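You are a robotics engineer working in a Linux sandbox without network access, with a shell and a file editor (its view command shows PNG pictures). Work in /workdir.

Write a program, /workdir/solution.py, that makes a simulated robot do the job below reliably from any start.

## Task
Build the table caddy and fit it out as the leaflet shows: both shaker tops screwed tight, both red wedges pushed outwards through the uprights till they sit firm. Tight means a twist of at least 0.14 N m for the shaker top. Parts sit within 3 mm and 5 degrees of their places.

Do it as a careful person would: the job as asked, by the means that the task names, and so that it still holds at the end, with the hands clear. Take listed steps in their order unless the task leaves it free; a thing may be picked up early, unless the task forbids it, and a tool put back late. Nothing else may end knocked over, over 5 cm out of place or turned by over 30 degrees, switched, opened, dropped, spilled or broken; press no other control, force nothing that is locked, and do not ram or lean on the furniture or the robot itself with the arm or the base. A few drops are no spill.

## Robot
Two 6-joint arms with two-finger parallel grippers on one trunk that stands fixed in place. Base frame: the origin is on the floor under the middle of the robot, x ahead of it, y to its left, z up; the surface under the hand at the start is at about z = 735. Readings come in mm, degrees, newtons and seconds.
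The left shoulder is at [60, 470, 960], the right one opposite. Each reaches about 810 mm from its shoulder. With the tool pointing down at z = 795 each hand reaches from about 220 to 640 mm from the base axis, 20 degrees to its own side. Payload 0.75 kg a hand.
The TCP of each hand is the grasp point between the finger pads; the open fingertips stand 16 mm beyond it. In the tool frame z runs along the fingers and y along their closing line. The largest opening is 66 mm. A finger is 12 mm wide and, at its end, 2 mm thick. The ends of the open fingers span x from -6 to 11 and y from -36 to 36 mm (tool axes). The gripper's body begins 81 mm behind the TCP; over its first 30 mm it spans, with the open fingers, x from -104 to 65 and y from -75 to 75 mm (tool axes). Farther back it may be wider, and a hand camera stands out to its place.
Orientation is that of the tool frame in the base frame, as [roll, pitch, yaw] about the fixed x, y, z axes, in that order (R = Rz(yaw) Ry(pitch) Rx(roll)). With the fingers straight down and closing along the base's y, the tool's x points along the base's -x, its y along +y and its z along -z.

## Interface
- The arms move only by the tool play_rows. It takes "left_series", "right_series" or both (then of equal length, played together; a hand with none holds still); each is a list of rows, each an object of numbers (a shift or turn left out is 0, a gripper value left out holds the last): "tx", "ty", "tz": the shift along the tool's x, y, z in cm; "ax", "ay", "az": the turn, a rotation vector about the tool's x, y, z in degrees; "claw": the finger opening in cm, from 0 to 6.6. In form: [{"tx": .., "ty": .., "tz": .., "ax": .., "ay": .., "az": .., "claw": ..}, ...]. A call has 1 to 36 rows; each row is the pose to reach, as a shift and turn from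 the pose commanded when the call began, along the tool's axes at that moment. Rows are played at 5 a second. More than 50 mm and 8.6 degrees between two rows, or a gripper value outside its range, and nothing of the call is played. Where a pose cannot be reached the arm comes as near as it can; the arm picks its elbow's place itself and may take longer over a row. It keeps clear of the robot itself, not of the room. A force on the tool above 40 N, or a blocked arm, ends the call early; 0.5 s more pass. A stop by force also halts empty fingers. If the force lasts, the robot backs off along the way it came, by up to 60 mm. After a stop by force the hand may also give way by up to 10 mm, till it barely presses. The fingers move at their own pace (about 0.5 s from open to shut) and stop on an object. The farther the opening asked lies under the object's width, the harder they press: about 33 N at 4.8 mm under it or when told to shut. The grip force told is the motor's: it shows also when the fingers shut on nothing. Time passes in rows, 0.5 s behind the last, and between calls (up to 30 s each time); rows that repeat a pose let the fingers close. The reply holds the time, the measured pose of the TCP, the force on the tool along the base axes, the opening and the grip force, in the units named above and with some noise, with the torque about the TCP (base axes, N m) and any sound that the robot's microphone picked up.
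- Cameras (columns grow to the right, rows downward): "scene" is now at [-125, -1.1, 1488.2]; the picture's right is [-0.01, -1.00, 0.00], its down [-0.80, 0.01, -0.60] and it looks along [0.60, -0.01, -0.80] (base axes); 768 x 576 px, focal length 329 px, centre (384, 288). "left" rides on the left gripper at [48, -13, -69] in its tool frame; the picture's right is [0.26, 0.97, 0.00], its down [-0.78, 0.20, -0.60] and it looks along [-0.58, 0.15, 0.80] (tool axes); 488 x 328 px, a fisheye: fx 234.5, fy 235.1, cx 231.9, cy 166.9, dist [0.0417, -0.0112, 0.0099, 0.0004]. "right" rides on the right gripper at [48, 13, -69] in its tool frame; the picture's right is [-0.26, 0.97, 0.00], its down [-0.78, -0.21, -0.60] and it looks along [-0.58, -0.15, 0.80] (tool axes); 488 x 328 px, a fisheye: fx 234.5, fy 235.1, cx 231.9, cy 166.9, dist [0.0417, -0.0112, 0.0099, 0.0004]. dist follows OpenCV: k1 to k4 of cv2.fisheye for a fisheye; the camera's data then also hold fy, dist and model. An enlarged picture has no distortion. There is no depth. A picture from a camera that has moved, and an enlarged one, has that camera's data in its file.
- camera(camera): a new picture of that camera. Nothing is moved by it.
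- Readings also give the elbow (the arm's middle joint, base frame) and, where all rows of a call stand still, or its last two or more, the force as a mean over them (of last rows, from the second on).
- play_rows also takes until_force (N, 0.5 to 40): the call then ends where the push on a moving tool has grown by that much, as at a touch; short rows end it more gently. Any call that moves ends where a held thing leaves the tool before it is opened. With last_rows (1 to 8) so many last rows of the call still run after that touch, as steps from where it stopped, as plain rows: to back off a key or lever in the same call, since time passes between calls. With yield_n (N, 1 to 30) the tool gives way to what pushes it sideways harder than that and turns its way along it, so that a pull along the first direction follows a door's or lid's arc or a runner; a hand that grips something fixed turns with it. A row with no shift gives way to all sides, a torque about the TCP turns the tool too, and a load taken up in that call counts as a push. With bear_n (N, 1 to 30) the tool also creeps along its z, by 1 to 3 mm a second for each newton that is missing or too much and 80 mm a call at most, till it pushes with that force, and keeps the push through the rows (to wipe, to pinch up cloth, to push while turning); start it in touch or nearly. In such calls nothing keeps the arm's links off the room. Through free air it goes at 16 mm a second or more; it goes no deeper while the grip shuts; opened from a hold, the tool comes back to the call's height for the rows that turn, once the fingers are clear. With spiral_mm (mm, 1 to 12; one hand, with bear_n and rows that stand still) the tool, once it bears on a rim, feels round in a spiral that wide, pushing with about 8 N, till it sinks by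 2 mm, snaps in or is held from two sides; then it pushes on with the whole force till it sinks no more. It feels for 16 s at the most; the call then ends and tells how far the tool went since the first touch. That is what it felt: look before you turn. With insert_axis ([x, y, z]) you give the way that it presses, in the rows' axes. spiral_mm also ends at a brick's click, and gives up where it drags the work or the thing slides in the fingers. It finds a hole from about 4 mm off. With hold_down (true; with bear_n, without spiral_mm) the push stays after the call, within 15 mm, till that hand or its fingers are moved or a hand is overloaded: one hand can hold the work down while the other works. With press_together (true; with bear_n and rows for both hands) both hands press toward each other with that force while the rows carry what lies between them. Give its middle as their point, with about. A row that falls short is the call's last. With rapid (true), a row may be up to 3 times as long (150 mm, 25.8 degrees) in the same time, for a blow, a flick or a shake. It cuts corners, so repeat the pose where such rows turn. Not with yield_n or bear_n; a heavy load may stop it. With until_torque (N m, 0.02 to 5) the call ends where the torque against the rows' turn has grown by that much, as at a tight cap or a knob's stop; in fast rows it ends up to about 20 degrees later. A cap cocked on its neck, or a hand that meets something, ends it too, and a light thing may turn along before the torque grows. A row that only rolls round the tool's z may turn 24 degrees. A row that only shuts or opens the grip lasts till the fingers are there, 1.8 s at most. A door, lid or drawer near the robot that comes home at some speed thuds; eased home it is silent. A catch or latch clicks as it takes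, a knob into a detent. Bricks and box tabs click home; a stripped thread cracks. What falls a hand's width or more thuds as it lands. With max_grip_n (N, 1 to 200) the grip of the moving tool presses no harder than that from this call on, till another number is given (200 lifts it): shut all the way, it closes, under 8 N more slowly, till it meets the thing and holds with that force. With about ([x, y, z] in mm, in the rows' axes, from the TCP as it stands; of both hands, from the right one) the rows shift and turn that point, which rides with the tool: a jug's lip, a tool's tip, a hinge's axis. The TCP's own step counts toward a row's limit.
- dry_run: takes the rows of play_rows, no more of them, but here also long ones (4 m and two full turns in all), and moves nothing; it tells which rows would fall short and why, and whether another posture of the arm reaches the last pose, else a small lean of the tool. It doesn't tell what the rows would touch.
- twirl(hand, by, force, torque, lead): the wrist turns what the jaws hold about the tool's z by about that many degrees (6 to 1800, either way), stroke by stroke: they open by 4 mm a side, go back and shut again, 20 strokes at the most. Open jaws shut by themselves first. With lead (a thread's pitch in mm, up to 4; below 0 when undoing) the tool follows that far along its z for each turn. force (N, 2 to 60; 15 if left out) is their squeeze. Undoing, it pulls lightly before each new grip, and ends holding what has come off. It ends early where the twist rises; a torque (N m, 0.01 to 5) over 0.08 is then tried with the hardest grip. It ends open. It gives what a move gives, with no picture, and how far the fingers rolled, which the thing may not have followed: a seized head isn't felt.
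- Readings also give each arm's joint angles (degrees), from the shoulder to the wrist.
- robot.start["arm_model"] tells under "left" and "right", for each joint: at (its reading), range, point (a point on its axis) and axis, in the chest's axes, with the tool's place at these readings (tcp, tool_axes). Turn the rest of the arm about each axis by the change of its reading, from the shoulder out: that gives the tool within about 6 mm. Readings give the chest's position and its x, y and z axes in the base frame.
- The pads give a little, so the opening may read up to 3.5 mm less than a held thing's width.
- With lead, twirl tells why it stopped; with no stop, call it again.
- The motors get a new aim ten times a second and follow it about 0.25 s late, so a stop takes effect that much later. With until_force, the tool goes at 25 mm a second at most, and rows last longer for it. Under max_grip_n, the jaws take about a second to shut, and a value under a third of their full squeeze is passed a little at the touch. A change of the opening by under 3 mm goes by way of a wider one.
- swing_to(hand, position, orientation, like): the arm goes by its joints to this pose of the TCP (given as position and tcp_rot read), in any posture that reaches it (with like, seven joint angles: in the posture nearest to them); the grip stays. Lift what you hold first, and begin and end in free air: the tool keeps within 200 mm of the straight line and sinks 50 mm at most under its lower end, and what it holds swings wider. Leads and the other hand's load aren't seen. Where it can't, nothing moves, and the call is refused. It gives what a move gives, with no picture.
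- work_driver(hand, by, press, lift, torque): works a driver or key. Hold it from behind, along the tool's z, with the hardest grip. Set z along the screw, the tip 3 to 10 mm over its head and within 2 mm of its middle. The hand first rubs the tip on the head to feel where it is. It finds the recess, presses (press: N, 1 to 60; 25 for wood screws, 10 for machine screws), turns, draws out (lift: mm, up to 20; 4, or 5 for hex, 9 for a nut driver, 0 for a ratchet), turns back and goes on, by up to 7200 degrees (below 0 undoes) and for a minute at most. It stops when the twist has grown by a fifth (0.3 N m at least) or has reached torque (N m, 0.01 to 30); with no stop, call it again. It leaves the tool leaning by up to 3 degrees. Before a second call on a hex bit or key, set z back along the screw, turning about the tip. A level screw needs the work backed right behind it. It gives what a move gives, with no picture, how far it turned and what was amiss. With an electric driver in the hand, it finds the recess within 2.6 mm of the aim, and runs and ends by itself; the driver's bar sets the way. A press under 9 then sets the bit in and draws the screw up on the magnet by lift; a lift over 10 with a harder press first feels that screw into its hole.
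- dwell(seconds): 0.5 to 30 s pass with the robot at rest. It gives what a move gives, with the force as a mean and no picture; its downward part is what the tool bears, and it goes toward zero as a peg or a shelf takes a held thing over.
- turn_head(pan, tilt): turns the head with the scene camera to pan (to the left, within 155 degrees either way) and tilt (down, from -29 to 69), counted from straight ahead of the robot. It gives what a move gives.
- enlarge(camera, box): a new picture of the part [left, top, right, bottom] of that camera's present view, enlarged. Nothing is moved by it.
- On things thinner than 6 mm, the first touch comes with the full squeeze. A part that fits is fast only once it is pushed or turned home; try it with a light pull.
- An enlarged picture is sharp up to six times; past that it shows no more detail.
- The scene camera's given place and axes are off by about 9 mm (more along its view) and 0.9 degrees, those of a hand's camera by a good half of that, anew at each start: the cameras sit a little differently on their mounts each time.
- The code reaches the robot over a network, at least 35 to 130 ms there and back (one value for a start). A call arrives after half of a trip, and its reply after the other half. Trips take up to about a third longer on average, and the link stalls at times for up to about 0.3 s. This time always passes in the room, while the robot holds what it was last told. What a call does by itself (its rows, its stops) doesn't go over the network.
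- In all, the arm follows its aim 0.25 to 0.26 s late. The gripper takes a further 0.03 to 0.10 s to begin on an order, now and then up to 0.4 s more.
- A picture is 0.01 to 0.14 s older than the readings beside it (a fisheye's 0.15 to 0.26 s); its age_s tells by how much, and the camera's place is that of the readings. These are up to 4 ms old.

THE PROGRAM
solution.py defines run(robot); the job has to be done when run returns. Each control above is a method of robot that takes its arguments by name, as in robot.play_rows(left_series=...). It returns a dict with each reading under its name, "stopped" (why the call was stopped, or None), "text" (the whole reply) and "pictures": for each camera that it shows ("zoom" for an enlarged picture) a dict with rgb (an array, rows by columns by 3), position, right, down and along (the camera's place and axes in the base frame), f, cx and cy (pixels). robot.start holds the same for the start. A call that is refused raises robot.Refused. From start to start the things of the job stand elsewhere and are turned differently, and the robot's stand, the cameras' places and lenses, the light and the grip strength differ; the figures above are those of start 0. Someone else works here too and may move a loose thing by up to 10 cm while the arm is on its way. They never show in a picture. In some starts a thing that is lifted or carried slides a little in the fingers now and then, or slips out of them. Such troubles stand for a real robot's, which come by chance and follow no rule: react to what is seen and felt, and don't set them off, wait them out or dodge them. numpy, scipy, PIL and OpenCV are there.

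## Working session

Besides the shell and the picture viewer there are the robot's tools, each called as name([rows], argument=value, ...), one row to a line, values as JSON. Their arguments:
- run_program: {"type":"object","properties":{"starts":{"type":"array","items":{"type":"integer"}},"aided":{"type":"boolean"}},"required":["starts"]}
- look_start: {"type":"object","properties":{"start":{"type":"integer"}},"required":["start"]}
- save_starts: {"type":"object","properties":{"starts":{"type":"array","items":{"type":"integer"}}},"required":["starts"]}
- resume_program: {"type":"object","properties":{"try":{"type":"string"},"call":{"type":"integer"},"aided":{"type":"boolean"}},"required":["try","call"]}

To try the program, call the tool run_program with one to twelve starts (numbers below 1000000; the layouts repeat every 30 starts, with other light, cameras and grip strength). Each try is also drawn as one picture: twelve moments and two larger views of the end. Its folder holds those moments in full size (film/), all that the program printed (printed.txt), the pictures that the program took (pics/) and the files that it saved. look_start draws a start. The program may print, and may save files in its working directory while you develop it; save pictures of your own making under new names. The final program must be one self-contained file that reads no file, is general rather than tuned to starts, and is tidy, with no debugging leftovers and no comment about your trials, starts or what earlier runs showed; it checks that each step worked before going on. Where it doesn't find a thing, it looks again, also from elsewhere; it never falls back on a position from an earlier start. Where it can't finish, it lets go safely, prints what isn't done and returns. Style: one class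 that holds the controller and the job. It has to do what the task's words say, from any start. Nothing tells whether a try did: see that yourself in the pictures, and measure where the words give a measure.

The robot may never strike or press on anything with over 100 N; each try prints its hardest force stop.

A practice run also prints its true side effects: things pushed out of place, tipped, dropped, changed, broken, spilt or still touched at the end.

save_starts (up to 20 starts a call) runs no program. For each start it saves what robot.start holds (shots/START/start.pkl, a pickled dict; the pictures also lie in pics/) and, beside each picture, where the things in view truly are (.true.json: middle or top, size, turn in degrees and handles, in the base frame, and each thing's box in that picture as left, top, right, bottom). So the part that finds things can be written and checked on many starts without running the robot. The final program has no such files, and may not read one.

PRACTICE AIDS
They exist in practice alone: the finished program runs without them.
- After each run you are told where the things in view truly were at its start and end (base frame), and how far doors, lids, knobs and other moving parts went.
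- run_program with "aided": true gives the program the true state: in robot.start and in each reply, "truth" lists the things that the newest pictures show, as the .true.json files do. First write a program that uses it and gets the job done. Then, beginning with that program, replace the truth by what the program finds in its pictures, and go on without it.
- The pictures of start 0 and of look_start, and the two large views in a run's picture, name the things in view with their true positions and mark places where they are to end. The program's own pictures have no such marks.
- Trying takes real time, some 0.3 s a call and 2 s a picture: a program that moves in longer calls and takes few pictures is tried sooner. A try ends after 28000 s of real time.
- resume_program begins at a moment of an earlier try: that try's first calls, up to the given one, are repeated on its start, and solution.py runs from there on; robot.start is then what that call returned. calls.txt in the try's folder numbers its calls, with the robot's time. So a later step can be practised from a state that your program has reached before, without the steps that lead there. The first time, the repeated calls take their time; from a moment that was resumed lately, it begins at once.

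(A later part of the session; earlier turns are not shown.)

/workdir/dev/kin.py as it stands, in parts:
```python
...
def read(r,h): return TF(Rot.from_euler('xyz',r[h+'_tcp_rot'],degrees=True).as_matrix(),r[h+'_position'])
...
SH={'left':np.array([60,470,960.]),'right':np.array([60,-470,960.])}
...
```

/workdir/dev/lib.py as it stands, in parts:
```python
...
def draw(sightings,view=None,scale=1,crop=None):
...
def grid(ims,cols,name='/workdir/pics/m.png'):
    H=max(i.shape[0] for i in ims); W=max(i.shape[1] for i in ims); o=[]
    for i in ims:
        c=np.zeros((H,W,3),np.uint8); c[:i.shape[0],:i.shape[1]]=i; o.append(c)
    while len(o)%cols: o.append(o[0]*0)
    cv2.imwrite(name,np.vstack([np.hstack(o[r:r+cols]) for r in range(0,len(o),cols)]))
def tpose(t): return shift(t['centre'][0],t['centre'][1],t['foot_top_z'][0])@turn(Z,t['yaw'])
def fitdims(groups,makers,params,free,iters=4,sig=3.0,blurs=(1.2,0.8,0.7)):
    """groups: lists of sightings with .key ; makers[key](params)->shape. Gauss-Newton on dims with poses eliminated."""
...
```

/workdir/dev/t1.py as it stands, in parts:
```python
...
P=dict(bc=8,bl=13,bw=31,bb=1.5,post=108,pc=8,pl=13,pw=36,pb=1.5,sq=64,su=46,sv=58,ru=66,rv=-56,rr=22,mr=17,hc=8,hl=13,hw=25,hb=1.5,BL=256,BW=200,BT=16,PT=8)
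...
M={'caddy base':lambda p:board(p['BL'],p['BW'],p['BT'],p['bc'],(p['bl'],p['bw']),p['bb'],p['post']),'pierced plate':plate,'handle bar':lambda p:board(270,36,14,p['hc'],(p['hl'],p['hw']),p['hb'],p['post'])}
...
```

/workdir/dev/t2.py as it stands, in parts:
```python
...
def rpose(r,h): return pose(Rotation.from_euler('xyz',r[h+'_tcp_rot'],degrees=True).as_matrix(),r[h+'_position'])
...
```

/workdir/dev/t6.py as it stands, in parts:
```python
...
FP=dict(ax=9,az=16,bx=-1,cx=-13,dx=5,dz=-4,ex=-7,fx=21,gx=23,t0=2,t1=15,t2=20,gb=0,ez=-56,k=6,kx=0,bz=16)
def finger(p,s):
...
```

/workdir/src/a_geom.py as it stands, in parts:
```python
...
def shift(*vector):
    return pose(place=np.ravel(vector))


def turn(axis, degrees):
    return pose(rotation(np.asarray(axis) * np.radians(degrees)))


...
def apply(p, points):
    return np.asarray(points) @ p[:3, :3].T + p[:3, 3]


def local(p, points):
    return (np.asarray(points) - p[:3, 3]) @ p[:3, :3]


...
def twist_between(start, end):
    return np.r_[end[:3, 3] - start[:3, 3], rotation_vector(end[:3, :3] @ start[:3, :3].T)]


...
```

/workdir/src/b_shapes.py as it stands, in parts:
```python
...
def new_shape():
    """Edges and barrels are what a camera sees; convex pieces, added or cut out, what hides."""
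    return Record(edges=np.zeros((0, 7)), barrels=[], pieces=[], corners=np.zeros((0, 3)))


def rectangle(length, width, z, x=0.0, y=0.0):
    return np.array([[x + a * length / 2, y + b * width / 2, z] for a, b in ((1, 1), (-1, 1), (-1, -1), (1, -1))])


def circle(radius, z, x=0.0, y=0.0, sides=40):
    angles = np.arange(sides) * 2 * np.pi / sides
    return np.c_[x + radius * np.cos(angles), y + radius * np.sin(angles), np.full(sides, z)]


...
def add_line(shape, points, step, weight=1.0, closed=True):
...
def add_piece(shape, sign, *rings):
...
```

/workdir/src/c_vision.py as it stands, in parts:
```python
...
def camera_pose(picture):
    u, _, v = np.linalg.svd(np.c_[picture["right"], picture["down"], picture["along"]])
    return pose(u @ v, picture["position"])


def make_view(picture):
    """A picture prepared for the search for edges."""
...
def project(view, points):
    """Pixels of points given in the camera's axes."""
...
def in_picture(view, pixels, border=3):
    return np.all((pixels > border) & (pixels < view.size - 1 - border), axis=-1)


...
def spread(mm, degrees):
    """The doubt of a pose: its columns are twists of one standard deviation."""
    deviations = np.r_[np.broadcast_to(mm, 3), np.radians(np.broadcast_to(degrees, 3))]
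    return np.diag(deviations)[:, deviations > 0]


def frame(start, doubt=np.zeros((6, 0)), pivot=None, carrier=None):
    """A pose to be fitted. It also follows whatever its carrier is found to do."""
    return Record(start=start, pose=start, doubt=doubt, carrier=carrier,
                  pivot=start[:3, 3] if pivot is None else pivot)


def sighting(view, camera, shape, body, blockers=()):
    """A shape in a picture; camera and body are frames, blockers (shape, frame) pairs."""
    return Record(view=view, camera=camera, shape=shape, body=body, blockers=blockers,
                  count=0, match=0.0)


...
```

View /workdir/pics/m.png

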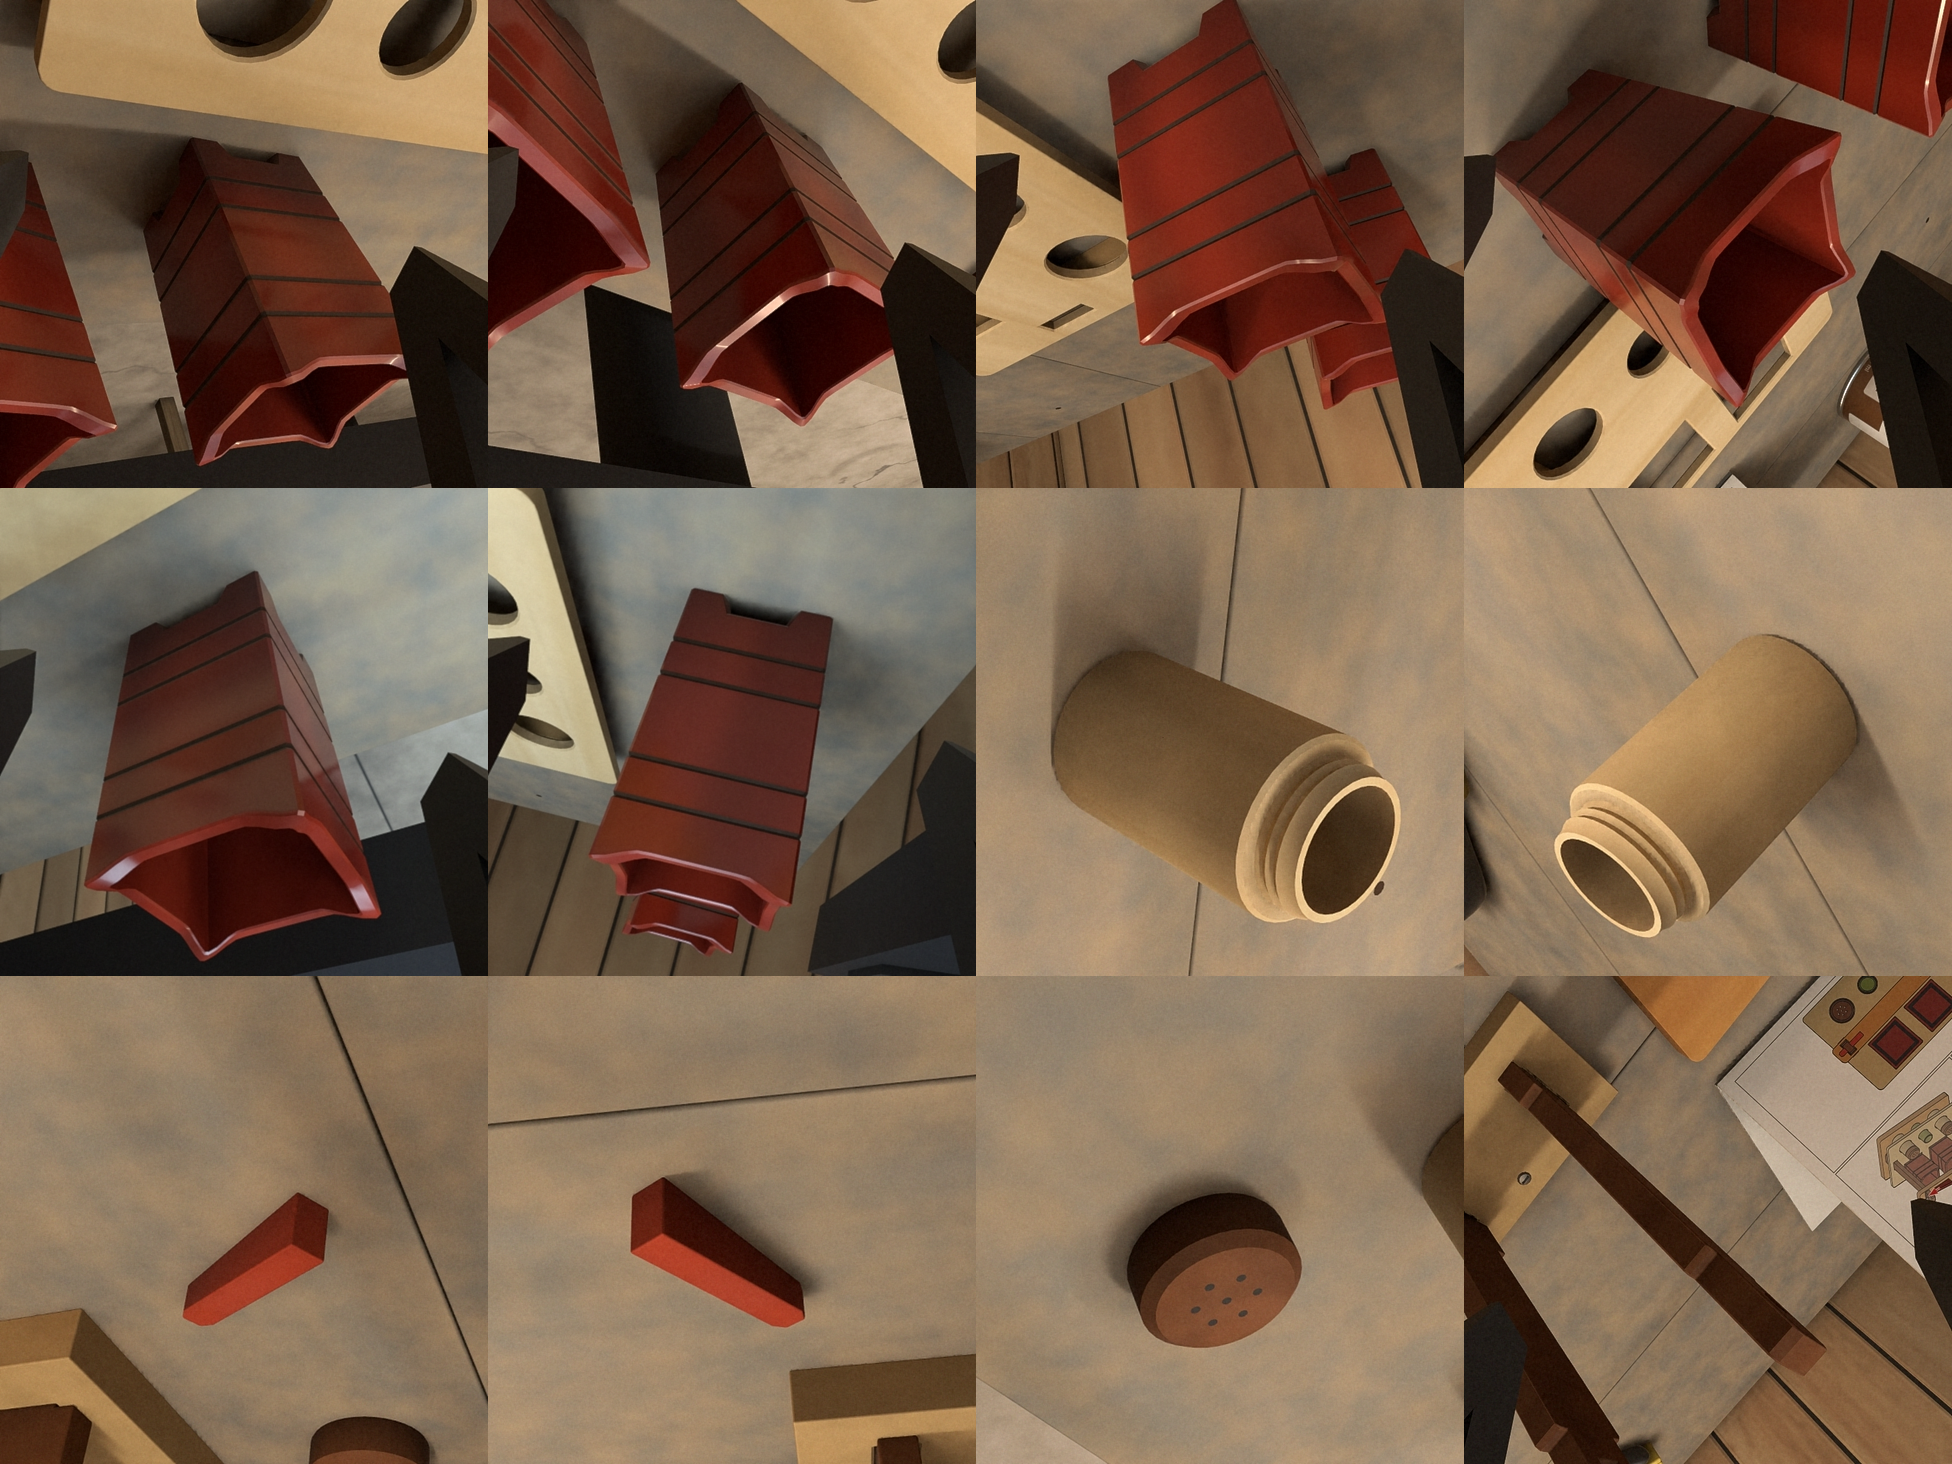

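```bash
cd /workdir/dev; cat > t8.py <<'E'
from t2 import *
P.update(h1=15,h2=45,h3=183,w1=30,w3=34,w4=24,uc=3,sw=11,s0=196,s1=212,UH=228,UT=12,
 wb=30,wt=35,g1=24,g2=40,g3=76,g4=92,zr=108,ur=17,fn=9,f0=16,f1=13,wall=4,HH=118,gw=1.0,
 sr=21,sc=0.8,sh=62,nr=15.5,ni=13.5,SH=74,tr=21.5,th=13.5,tc=19,TH=16,td=9,pr=16,pi=13,PH=62,pb0=0.5,
 WL=56,WW=10,wh=17,wt2=10,wc=4,wn=6,wt3=8,wb3=0.01,RL=130,RW=70,RH=18)
def add_prism(shape,a,b,step,weight=1.0):
    add_line(shape,a,step,weight); add_line(shape,b,step,weight)
    for p,q in zip(a,b): add_line(shape,[p,q],step,weight,False)
def upright(p):
    s=new_shape(); H=p['UH']
    half=[(p['w1']/2,0),(p['w1']/2,p['h1']),(22,p['h1']),(22,p['h2']),(p['w3']/2,p['h2']),(p['w3']/2,p['h3']),(p['w4']/2,p['h3']),(p['w4']/2,H-p['uc']),(p['w4']/2-p['uc'],H)]
    ring=lambda pts,x:np.array([(x,y,z) for y,z in pts]+[(x,-y,z) for y,z in pts[::-1]])
    t=p['UT']/2
    add_prism(s,ring(half,-t),ring(half,t),3)
    for a,b in((0,2),(2,4),(4,6),(6,9)): add_piece(s,1,ring(half[a:b],-t),ring(half[a:b],t))
    slot=[(p['sw']/2,p['s0']),(p['sw']/2,p['s1'])]
    add_prism(s,ring(slot,-t),ring(slot,t),3); add_piece(s,-1,ring(slot,-t),ring(slot,t))
    return s
def holder(p):
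    s=new_shape(); H=p['HH']; w=lambda z:p['wb']+(p['wt']-p['wb'])*z/118
    for k in range(4):
        R=turn(Z,90*k); on=lambda pts,d=0:apply(R,[(w(z)-d,u,z) for u,z in pts])
        add_line(s,on([(w(0),0),(w(H),H)]),4,1,False)
        for g in 'g1 g2 g3 g4'.split():
            for d in(-1,1): z=p[g]+d*p['gw']; add_line(s,on([(-w(z),z),(w(z),z)]),7,0.7,False)
        add_line(s,on([(-w(0),0),(-p['f0'],0),(-p['f1'],p['fn']),(p['f1'],p['fn']),(p['f0'],0),(w(0),0)]),3,1,False)
        for d in (0,p['wall']): add_line(s,on([(d-w(H),H),(-p['ur'],p['zr']),(p['ur'],p['zr']),(w(H)-d,H)],d),3,1,False)
    sq=lambda z,d=0:rectangle(2*(w(z)-d),2*(w(z)-d),z)
    add_piece(s,1,sq(p['fn']/2),sq(p['zr'])); add_piece(s,-1,sq(14,p['wall']),sq(p['zr'],p['wall']))
    return s
def lathe(rings,barrels,pieces):
    s=new_shape()
    for r,z,w in rings: add_line(s,circle(r,z,sides=48),9,w)
    s.barrels=barrels
    for sign,*rs in pieces: add_piece(s,sign,*[circle(r,z,sides=24) for r,z in rs])
    return s
def shaker(p): return lathe([(p['sr'],p['sc'],1),(p['sr'],p['sh'],1),(p['nr'],p['SH'],1),(p['ni'],p['SH'],1)],[(p['sr'],1,61)],[(1,(p['sr'],0),(p['sr'],p['sh'])),(1,(17,p['sh']),(17,71),(p['nr'],p['SH']))])
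def top(p): return lathe([(p['tr'],0,1),(p['tr'],p['th'],1),(p['tc'],p['TH'],.7)],[(p['tr'],0,13)],[(1,(p['tr'],0),(p['tr'],p['th']),(p['tc'],p['TH']))])
def pot(p): return lathe([(p['pr'],p['pb0'],1),(p['pr'],p['PH'],1),(p['pi'],p['PH'],1)],[(p['pr'],1,61)],[(1,(p['pr'],0),(p['pr'],p['PH']))])
def wedge(p):
    s=new_shape(); sec=lambda x,w,lo,hi:np.array([(x,w/2,lo),(x,w/2,hi),(x,-w/2,hi),(x,-w/2,lo)])
    a,b,c=sec(-p['WL']/2,p['WW'],0,p['wh']),sec(p['WL']/2-p['wc'],p['WW'],0,p['wt2']),sec(p['WL']/2,p['wn'],p['wb3'],p['wt3'])
    add_line(s,a,1.5); add_line(s,c,1.5)
    for l in zip(a,b,c): add_line(s,l,2,1,False)
    add_piece(s,1,a,b,c); return s
def rack(p):
    s=new_shape(); a,b=rectangle(p['RL'],p['RW'],0),rectangle(p['RL'],p['RW'],p['RH']); add_prism(s,a,b,4); add_piece(s,1,a,b); return s
M.update({'dark upright':upright,'lacquered holder':holder,'spice shaker':shaker,'shaker top':top,'toothpick pot':pot,'red wedge':wedge,'rack':rack})
FREE={'dark upright':'h1 h2 h3 w3 w4 uc sw s0 s1 UH UT RL RW RH','lacquered holder':'wb wt g1 g2 g3 g4 zr ur fn f0 f1 wall HH gw','spice shaker':'sr sc sh nr ni SH','shaker top':'tr th tc TH','toothpick pot':'pr pi PH pb0','red wedge':'WL WW wh wt2 wc wn wt3'}
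ST=(0,2,7,14,18,27)
def load(st): return pickle.load(open(f'/workdir/runs/011_start{st}/out.pkl','rb'))
if __name__=='__main__':
    import os
    if not os.path.exists('cams.pkl'):
        C={}
        for st in ST:
            D=load(st); T=[r for t,r in D if t=='scene'][0]['truth']; zs=[r['pictures']['zoom'] for t,r in D if t[:2]=='z ']
            cam=frame(camera_pose(zs[0]),spread(8,0.8)); S=[]
            for t,z in zip(T,zs):
                if t['name'] in('caddy base','pierced plate','handle bar'): S.append(sighting(make_view(z),cam,M[t['name']](P),frame(tpose(t),spread([.3,.3,0],[0,0,.3]) if t['name']!='pierced plate' else np.zeros((6,0)))))
            f=fit(S); C[st]=cam.pose; print(st,f.match,twist_between(cam.start,cam.pose)*[1,1,1,57,57,57],np.sqrt(np.diag(f.covariance))[:6]*[8,8,8,.8,.8,.8])
        pickle.dump(C,open('cams.pkl','wb'))
    C=pickle.load(open('cams.pkl','rb')); ims=[]
    for name in sys.argv[1:] or FREE:
        name=[k for k in FREE if name in k][0]; items=[]
        for st in ST:
            D=load(st); T=[r for t,r in D if t=='scene'][0]['truth']; zs=[r['pictures']['zoom'] for t,r in D if t[:2]=='z ']
            for t,z in zip(T,zs):
                if t['name']==name: items.append((st,t,make_view(z),[(make_view(r['pictures']['zoom']),camera_pose(r['pictures']['zoom'])) for g,r in D if g=='h '+name and r['thing']['centre']==t['centre']],[u for u in T if u['name']==name]))
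        for rep in range(3):
            G=[]; sh=M[name](P); rk=rack(P)
            for st,t,v,hs,alls in items:
                b=frame(tpose(t),spread([.5,.5,0],[0,0,.4])); cam=frame(C[st]); S=[]; bl=[]
                if name=='dark upright':
                    rb=frame(shift(*np.mean([u['centre'] for u in alls],0)[:2],735)@turn(Z,-90),spread([.5,.5,0],0)); bl=[(rk,rb)]
                    S.append(sighting(v,cam,rk,rb)); S[-1].key='rack'
                S.append(sighting(v,cam,sh,b,bl)); S[-1].key=name
                for hv,hc in hs if rep else []:
                    c=frame(hc,spread(9,2.5),pivot=hc[:3,3]); s=sighting(hv,c,sh,frame(b.pose),[(rk,frame(rb.pose))] if bl else []); f=fit([s]); hv.distances=None
                    if f.match>0.55: S.append(sighting(hv,frame(c.pose,spread(2,1.5),pivot=np.array(t['centre'])),sh,b,bl)); S[-1].key=name
                G.append(S)
            mk={k:M[k] for k in (name,'rack')}
            for blur in (5,3,1.5) if rep==0 else (1.5,0.8): fitdims(G,mk,P,FREE[name].split(),iters=2,blurs=(blur,blur))
        print(name,sum(len(g) for g in G))
        g=max(G,key=len); ims+=[draw(g,g[0].view,1.6,20)[:480,:480],draw(g,g[-1].view)]
    grid(ims,4)
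E
export OMP_NUM_THREADS=1; time python3 t8.py 2>&1 | awk '/^match/{l=$0;next}{if(l)print l;l="";print}'
```

```text
0 0.8944594848929981 [-3.06  2.34 -3.38 -0.28  0.04  0.32] [0.53 1.01 0.67 0.04 0.04 0.04]
2 0.8645657756363233 [-13.46   7.18  -0.16   0.43  -0.85   0.26] [0.43 0.7  0.45 0.03 0.03 0.03]
7 0.9451569806551335 [-10.    -3.53   3.2   -0.08   0.01  -1.24] [0.46 0.74 0.57 0.04 0.04 0.03]
14 0.9262400338626393 [-5.59  1.67  4.12 -0.15 -0.76 -0.79] [0.43 0.73 0.55 0.03 0.04 0.03]
18 0.9323199667962957 [-1.94 -1.46 -9.6   0.1  -0.1  -0.88] [0.52 0.78 0.54 0.04 0.04 0.03]
27 0.891844539898306 [  6.88  -0.37 -10.32  -0.17  -1.15   0.26] [0.6  0.8  0.66 0.04 0.05 0.04]
match 0.86 h1=15.71(0.17) h2=45.03(0.15) h3=184.02(0.12) w3=33.88(0.05) w4=23.88(0.06) uc=2.98(0.04) sw=11.20(0.09) s0=198.44(0.12) s1=212.42(0.13) UH=228.22(0.10) UT=11.37(0.02) RL=130.97(0.15) RW=70.00(0.06) RH=17.49(0.05)
dark upright 42
match 0.93 wb=28.59(0.02) wt=34.64(0.01) g1=26.59(0.05) g2=42.55(0.05) g3=78.50(0.05) g4=94.51(0.05) zr=112.07(0.04) ur=16.98(0.06) fn=8.92(0.06) f0=15.90(0.10) f1=12.44(0.10) wall=5.09(0.01) HH=118.31(0.05) gw=-0.00(0.01)
lacquered holder 36
match 0.95 sr=21.00(0.01) sc=1.82(0.15) sh=63.37(0.14) nr=15.84(0.02) ni=15.84(0.02) SH=74.42(0.13)
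spice shaker 24
match 0.96 tr=21.01(0.02) th=12.37(0.04) tc=18.15(0.02) TH=15.61(0.05)
shaker top 18
match 0.92 pr=15.90(0.02) pi=13.70(0.03) PH=61.25(0.21) pb0=1.47(0.23)
toothpick pot 11
match 0.98 WL=55.72(0.06) WW=9.80(0.03) wh=16.52(0.05) wt2=9.01(0.06) wc=3.87(0.16) wn=6.03(0.09) wt3=8.51(0.07)
red wedge 24
real	0m26.515s
user	0m25.859s
sys	0m0.659s
```

View /workdir/pics/m.png

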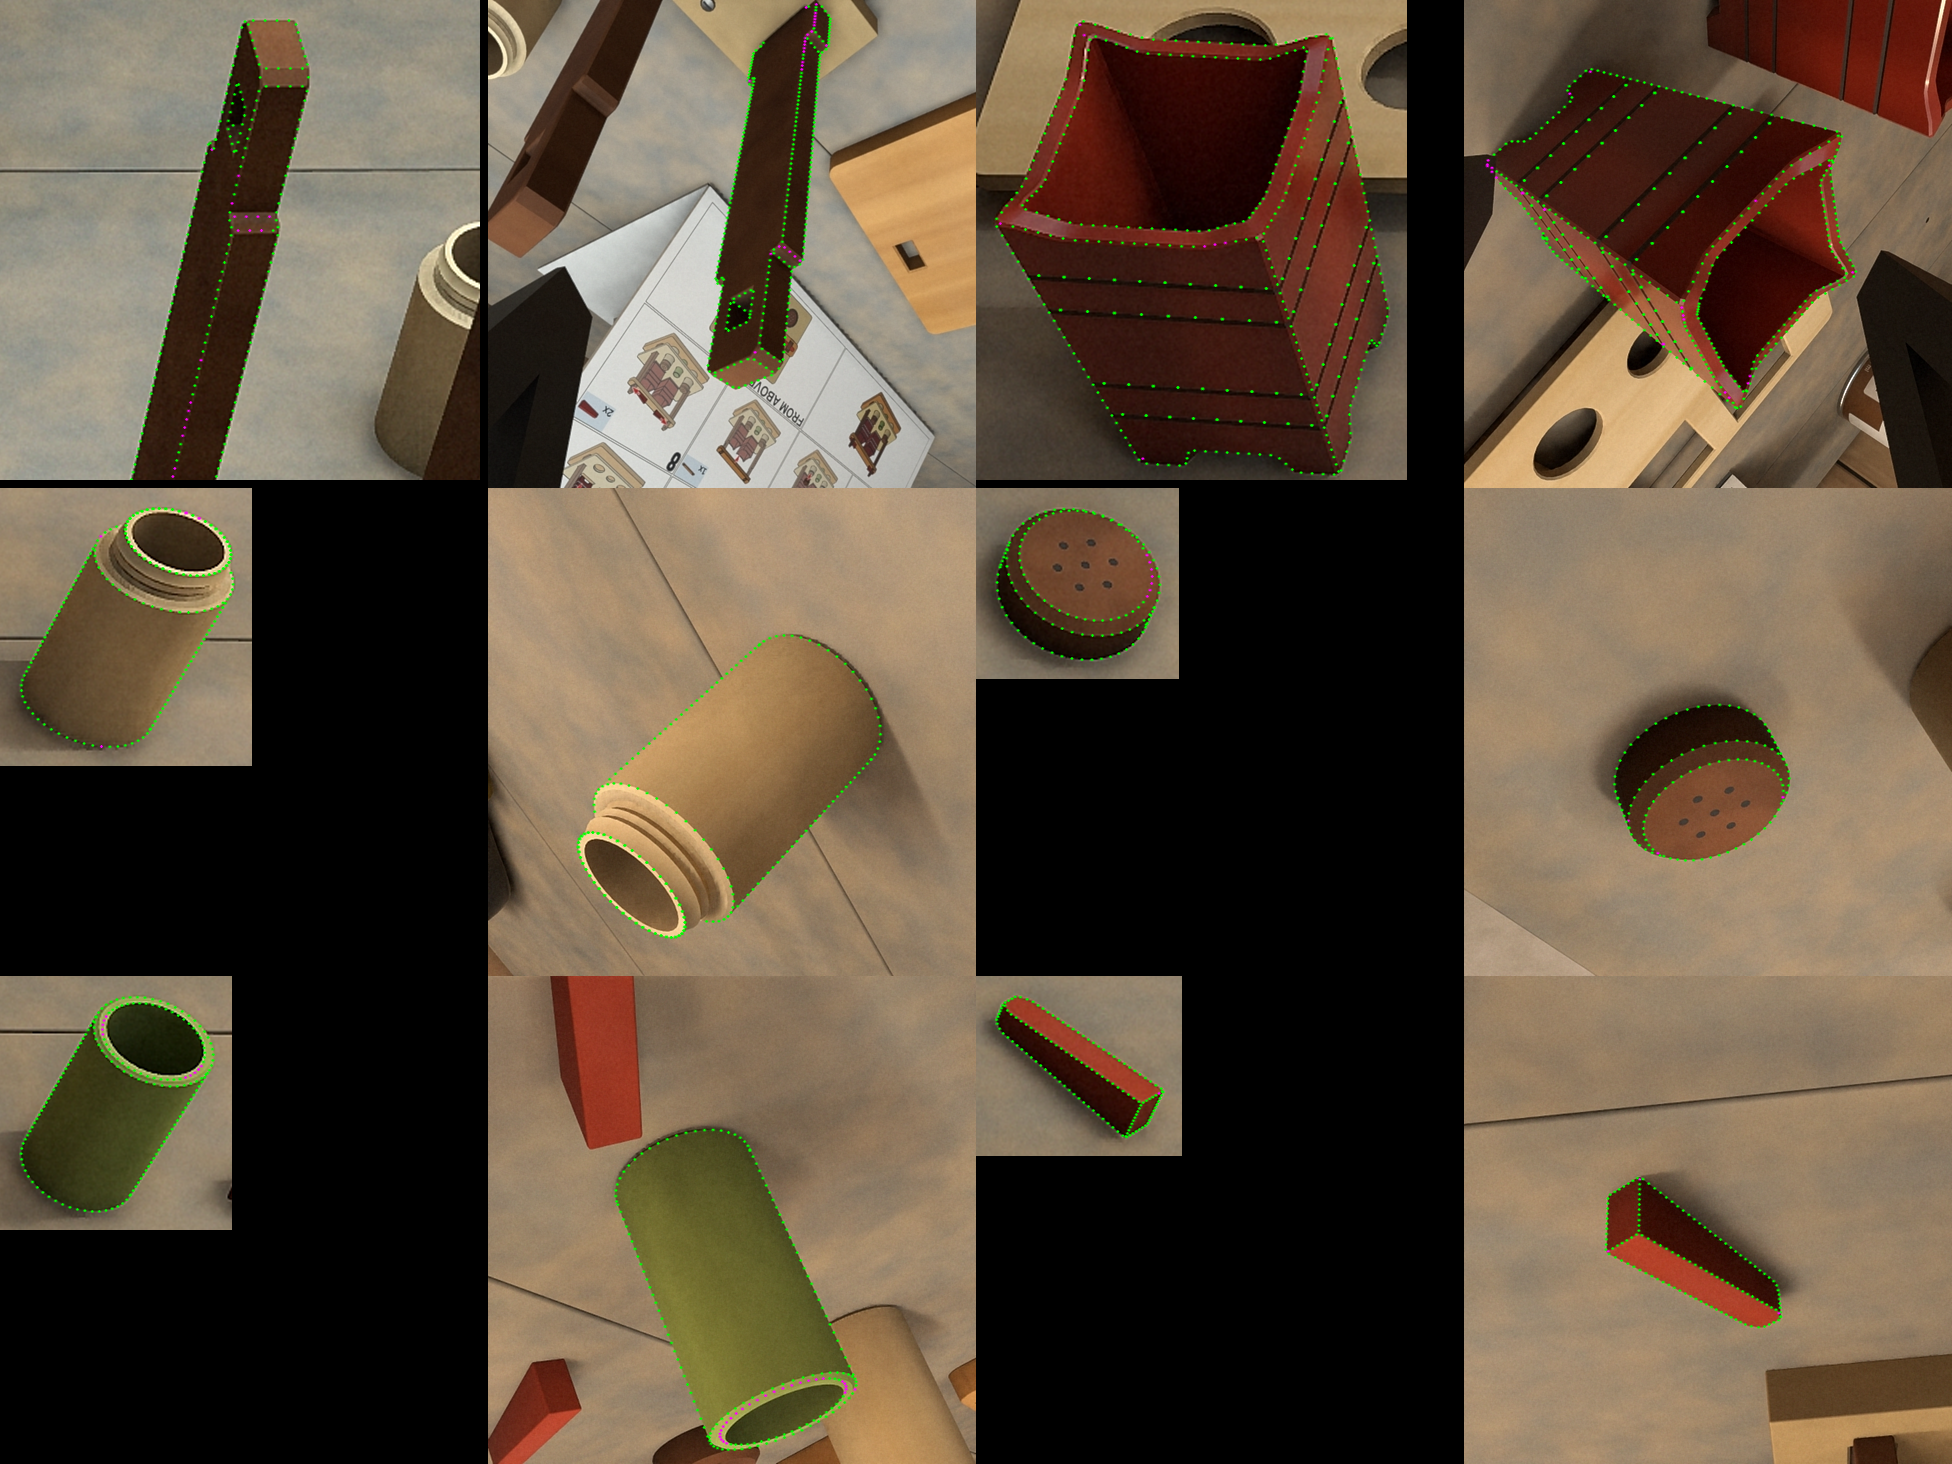

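```bash
cd /workdir/dev; python3 - <<'E'
s=open('t8.py').read()
s=s.replace("def add_prism","""P.update(h1=16,h2=45.6,h3=184.7,s0=197.5,s1=212.4,sw=11.2,UT=11.6,RL=131,RH=17.6,wb=28.6,wt=34.65,g1=26,g2=42,g3=78,g4=94,gw=.7,zr=112,f1=12.5,wall=5.1,sc=1.5,sh=63,nr=15.8,ni=13.8,tr=21,th=12.5,tc=18.2,TH=15.7,pi=12.6,PH=61.3,PI=61.5,pb0=1.4,wh=16.5,wt2=9,wt3=8.5)
def add_prism""",1).replace("(5,3,1.5) if rep==0 else (1.5,0.8)","(1.5,1.0) if rep==0 else (1.0,0.7)").replace("(p['pi'],p['PH'],1)","(p['pi'],p['PI'],1)").replace("pr pi PH","pr pi PI PH")
open('t8.py','w').write(s)
E
export OMP_NUM_THREADS=1; time python3 t8.py 2>&1 | awk '/^match/{l=$0;next}{if(l)print l;l="";print}'
python3 - <<'E'
import cv2
a=cv2.imread('/workdir/runs/007_start4/pics/021_zoom.png')[230:450,150:340]
m=cv2.imread('/workdir/pics/m.png')
a=cv2.resize(a,None,fx=4.4,fy=4.4,interpolation=cv2.INTER_CUBIC)
import numpy as np
b=m[488:1464,488:976]; b=b[:a.shape[0]]
cv2.imwrite('/workdir/pics/m2.png',np.hstack([a,b]))
E
```

```text
match 0.87 h1=15.71(0.17) h2=44.96(0.15) h3=185.58(0.12) w3=33.47(0.06) w4=23.69(0.06) uc=2.97(0.04) sw=11.13(0.09) s0=198.51(0.12) s1=212.70(0.13) UH=228.26(0.10) UT=11.43(0.02) RL=130.92(0.15) RW=70.00(0.06) RH=17.49(0.05)
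dark upright 42
match 0.91 wb=28.59(0.02) wt=34.68(0.01) g1=25.25(0.05) g2=41.25(0.05) g3=77.27(0.05) g4=93.29(0.05) zr=112.04(0.04) ur=16.99(0.06) fn=8.91(0.06) f0=15.84(0.10) f1=12.41(0.10) wall=5.13(0.01) HH=118.27(0.05) gw=1.24(0.01)
lacquered holder 36
match 0.95 sr=20.99(0.01) sc=1.85(0.15) sh=63.41(0.14) nr=15.84(0.02) ni=13.87(0.02) SH=74.45(0.13)
spice shaker 24
match 0.96 tr=21.00(0.02) th=12.38(0.04) tc=18.12(0.02) TH=15.58(0.05)
shaker top 18
match 0.99 pr=15.96(0.02) pi=12.83(0.02) PI=62.37(0.21) PH=61.41(0.21) pb0=1.74(0.23)
toothpick pot 12
match 0.98 WL=55.71(0.06) WW=9.79(0.03) wh=16.52(0.05) wt2=9.00(0.06) wc=3.86(0.16) wn=6.00(0.09) wt3=8.51(0.07)
red wedge 24
real	0m20.425s
user	0m19.911s
sys	0m0.690s
```

View /workdir/pics/m2.png

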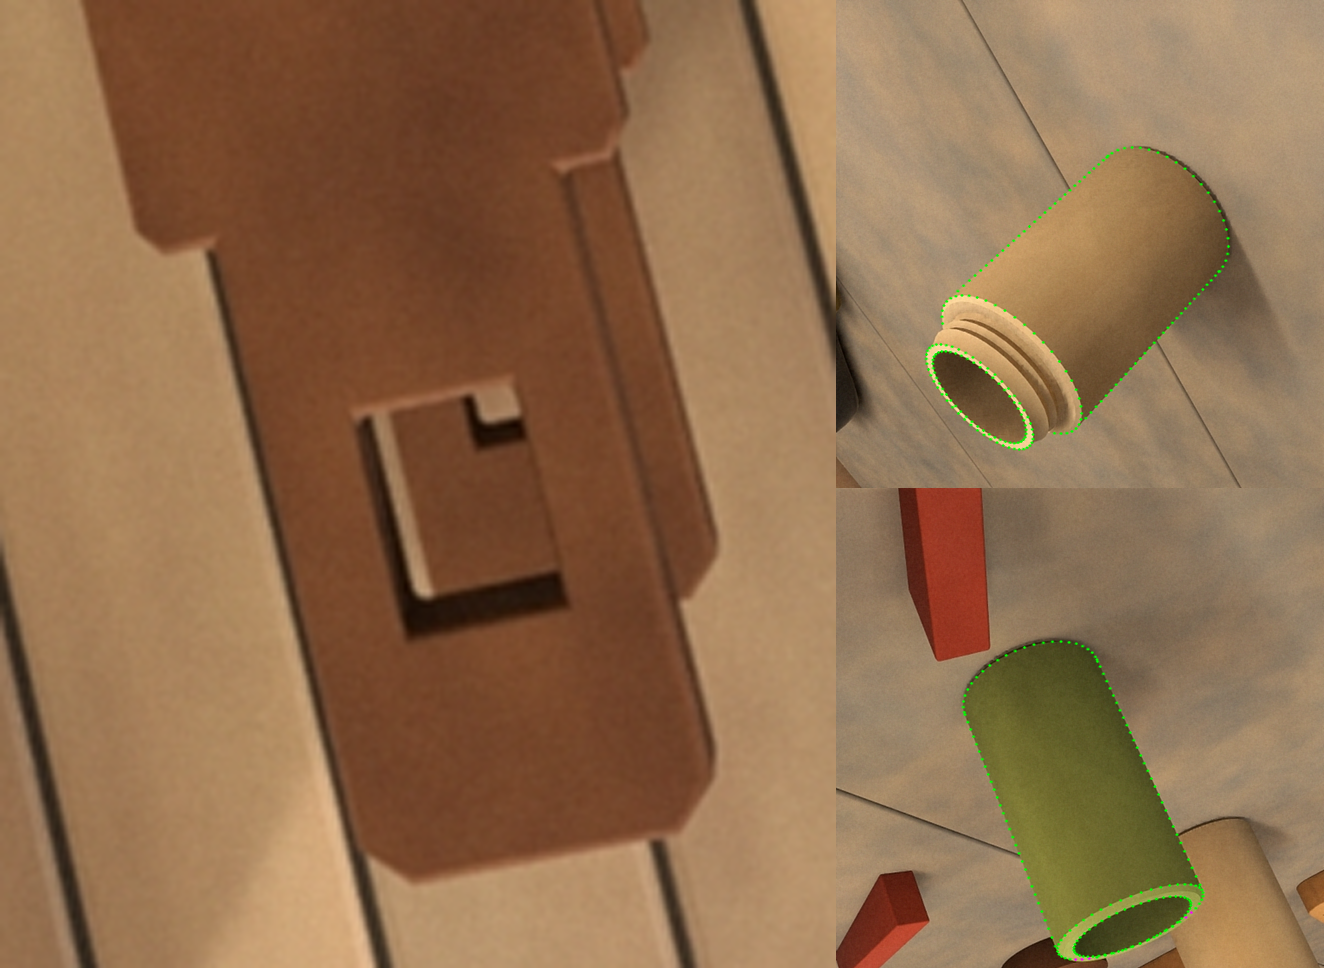

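```bash
cd /workdir/dev; cat > t9.py <<'E'
from t2 import *
D=pickle.load(open('/workdir/runs/007_start4/out.pkl','rb'))
HAND=[((-28,32),(-76,76),(-103,-80)),((-20,24),(-34,34),(-165,-100)),((-106,-56),(-23,23),(-128,-84)),((-80,-20),(-16,16),(-160,-118)),((35,67),(-4,30),(-90,-60)),((-22,22),(-26,26),(-222,-160))]
def box(im,v,C,T,b,col=(0,255,0)):
    c=np.array(list(itertools.product(*b))); px=project(v,local(C,apply(T,c)))
    for i in range(8):
        for k in(1,2,4):
            if not i&k: cv2.line(im,tuple(px[i].astype(int)),tuple(px[i|k].astype(int)),col,1,cv2.LINE_AA)
exec(open('t6.py').read().split('MK=')[0].split('\n',1)[1])
FP.update(ax=8.63, az=15.44, bx=-1.30, bz=15.20, cx=-24.90, dx=2.26, dz=-1.81, ex=-15.06, fx=13.52, gx=19.13, t0=1.14, t1=19.82, gb=-0.15, k=7.48, kx=0.25)
ims=[]
for i,(t,r) in enumerate(D):
    if t=='m': last=r
    if t=='grip':
        p=r['pictures']['zoom']; v=make_view(p); C=camera_pose(p); T=rpose(last,'right')
        tf=frame(T,spread(8,2),pivot=apply(T,[0,0,-120])); S=[sighting(v,frame(C),finger(FP,s),frame(T@shift(0,s*33,0),carrier=tf)) for s in(-1,1)]; f=fit(S); print(f.match)
        im=(255*(v.rgb[:,:,::-1]/255)**.6).astype(np.uint8).copy()
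        for b in HAND: box(im,v,C,tf.pose,b)
        for s in S:
            for px in project(v,local(C,apply(s.body.pose,s.points))): cv2.circle(im,tuple(px.astype(int)),1,(255,0,255))
        ims.append(im[:,100:676] if im.shape[1]>600 else cv2.resize(im,(576,576)))
grid(ims,3)
E
export OMP_NUM_THREADS=1; python3 t9.py
```

```text
0.8551130402734782
0.4853911553069556
0.595145496695819
0.7075182571777806
0.7962229305750235
0.8327722921486519
```

View /workdir/pics/m.png

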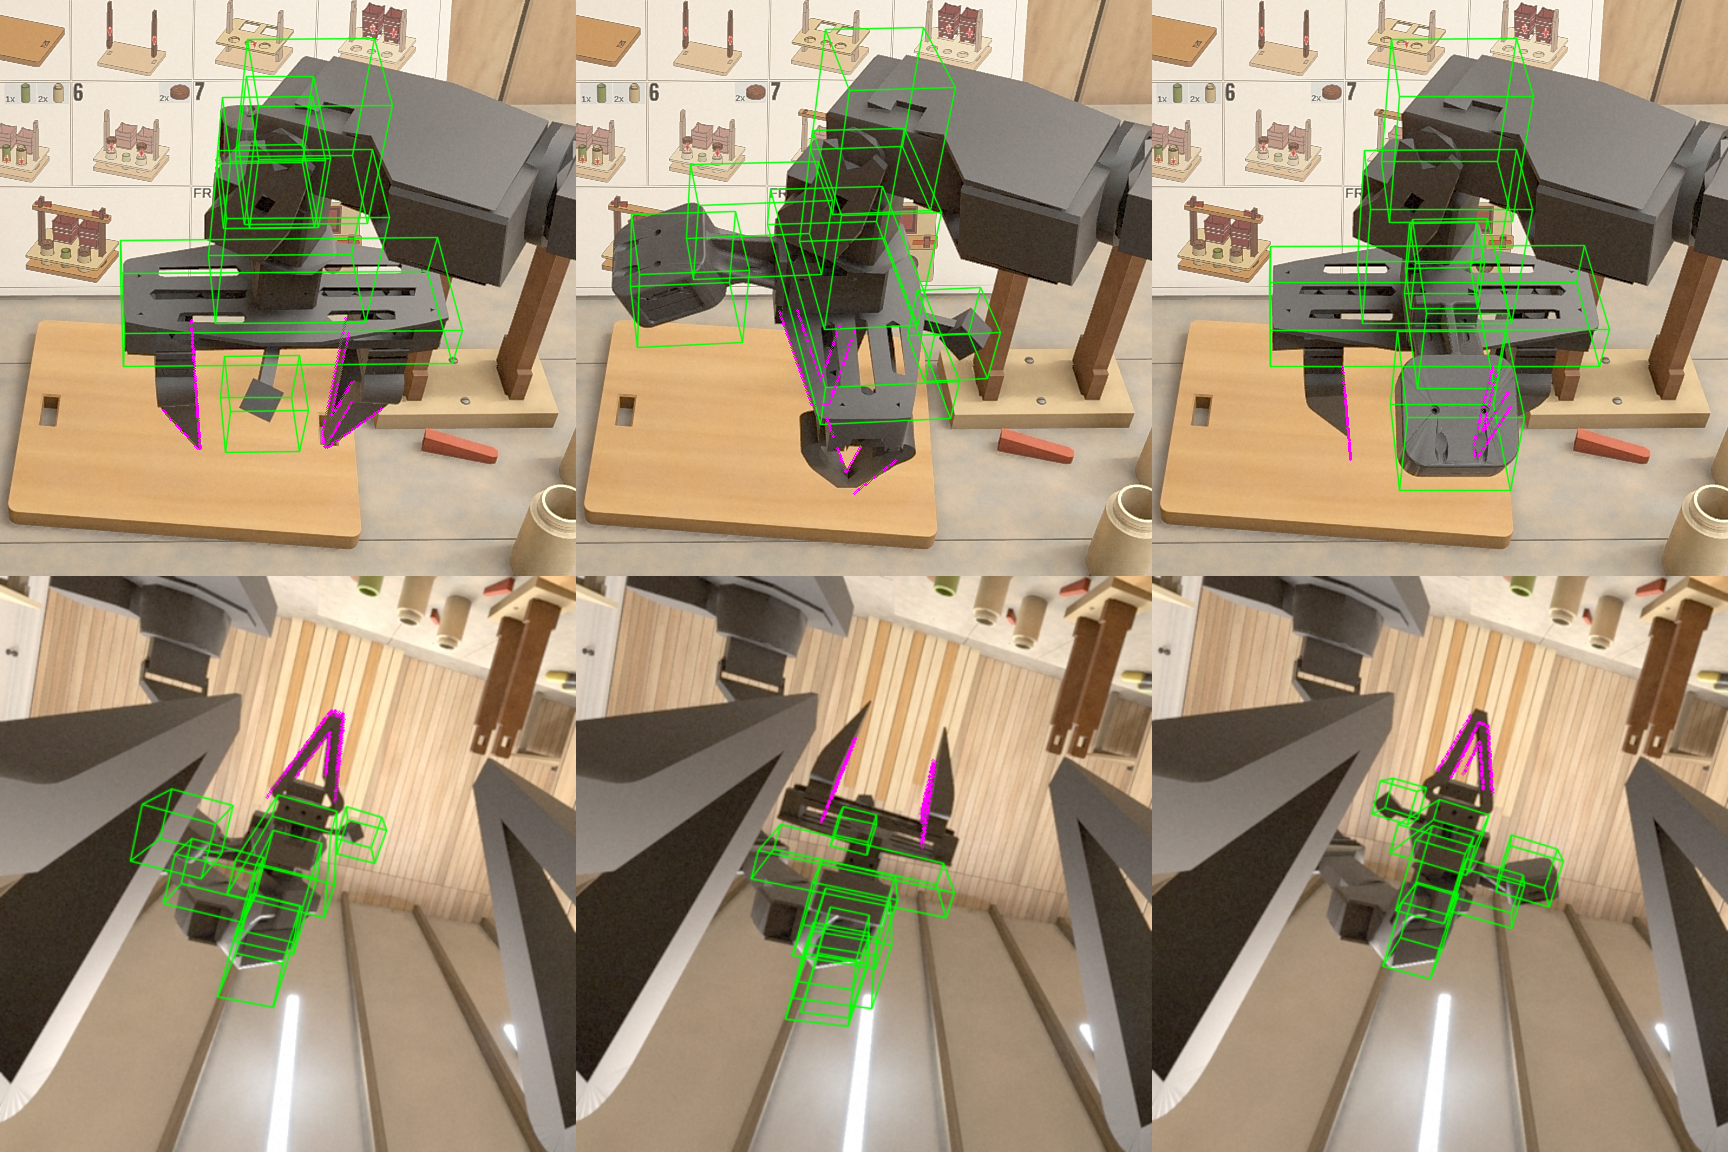

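```bash
cd /workdir/dev; export OMP_NUM_THREADS=1; python3 - <<'E'
from t8 import *
C=pickle.load(open('cams.pkl','rb')); ims=[]
xs=np.arange(1000,100,-2.);ys=np.arange(850,-1000,-2.)
G=np.stack([*np.meshgrid(xs,ys,indexing='ij'),np.full((len(xs),len(ys)),735.)],2)
for st in ST:
    D=load(st); im=np.zeros(G.shape,np.uint8)
    for t,r in D:
        if t in('scene','wide'):
            v=make_view(list(r['pictures'].values())[0]); px=project(v,local(C[st],G)).astype(np.float32); m=in_picture(v,px)
            im[m]=cv2.remap(v.rgb,px,None,cv2.INTER_LINEAR)[m]
    ims.append(im[:,:,::-1])
grid(ims,2)
E
```

```text
(no output)
```

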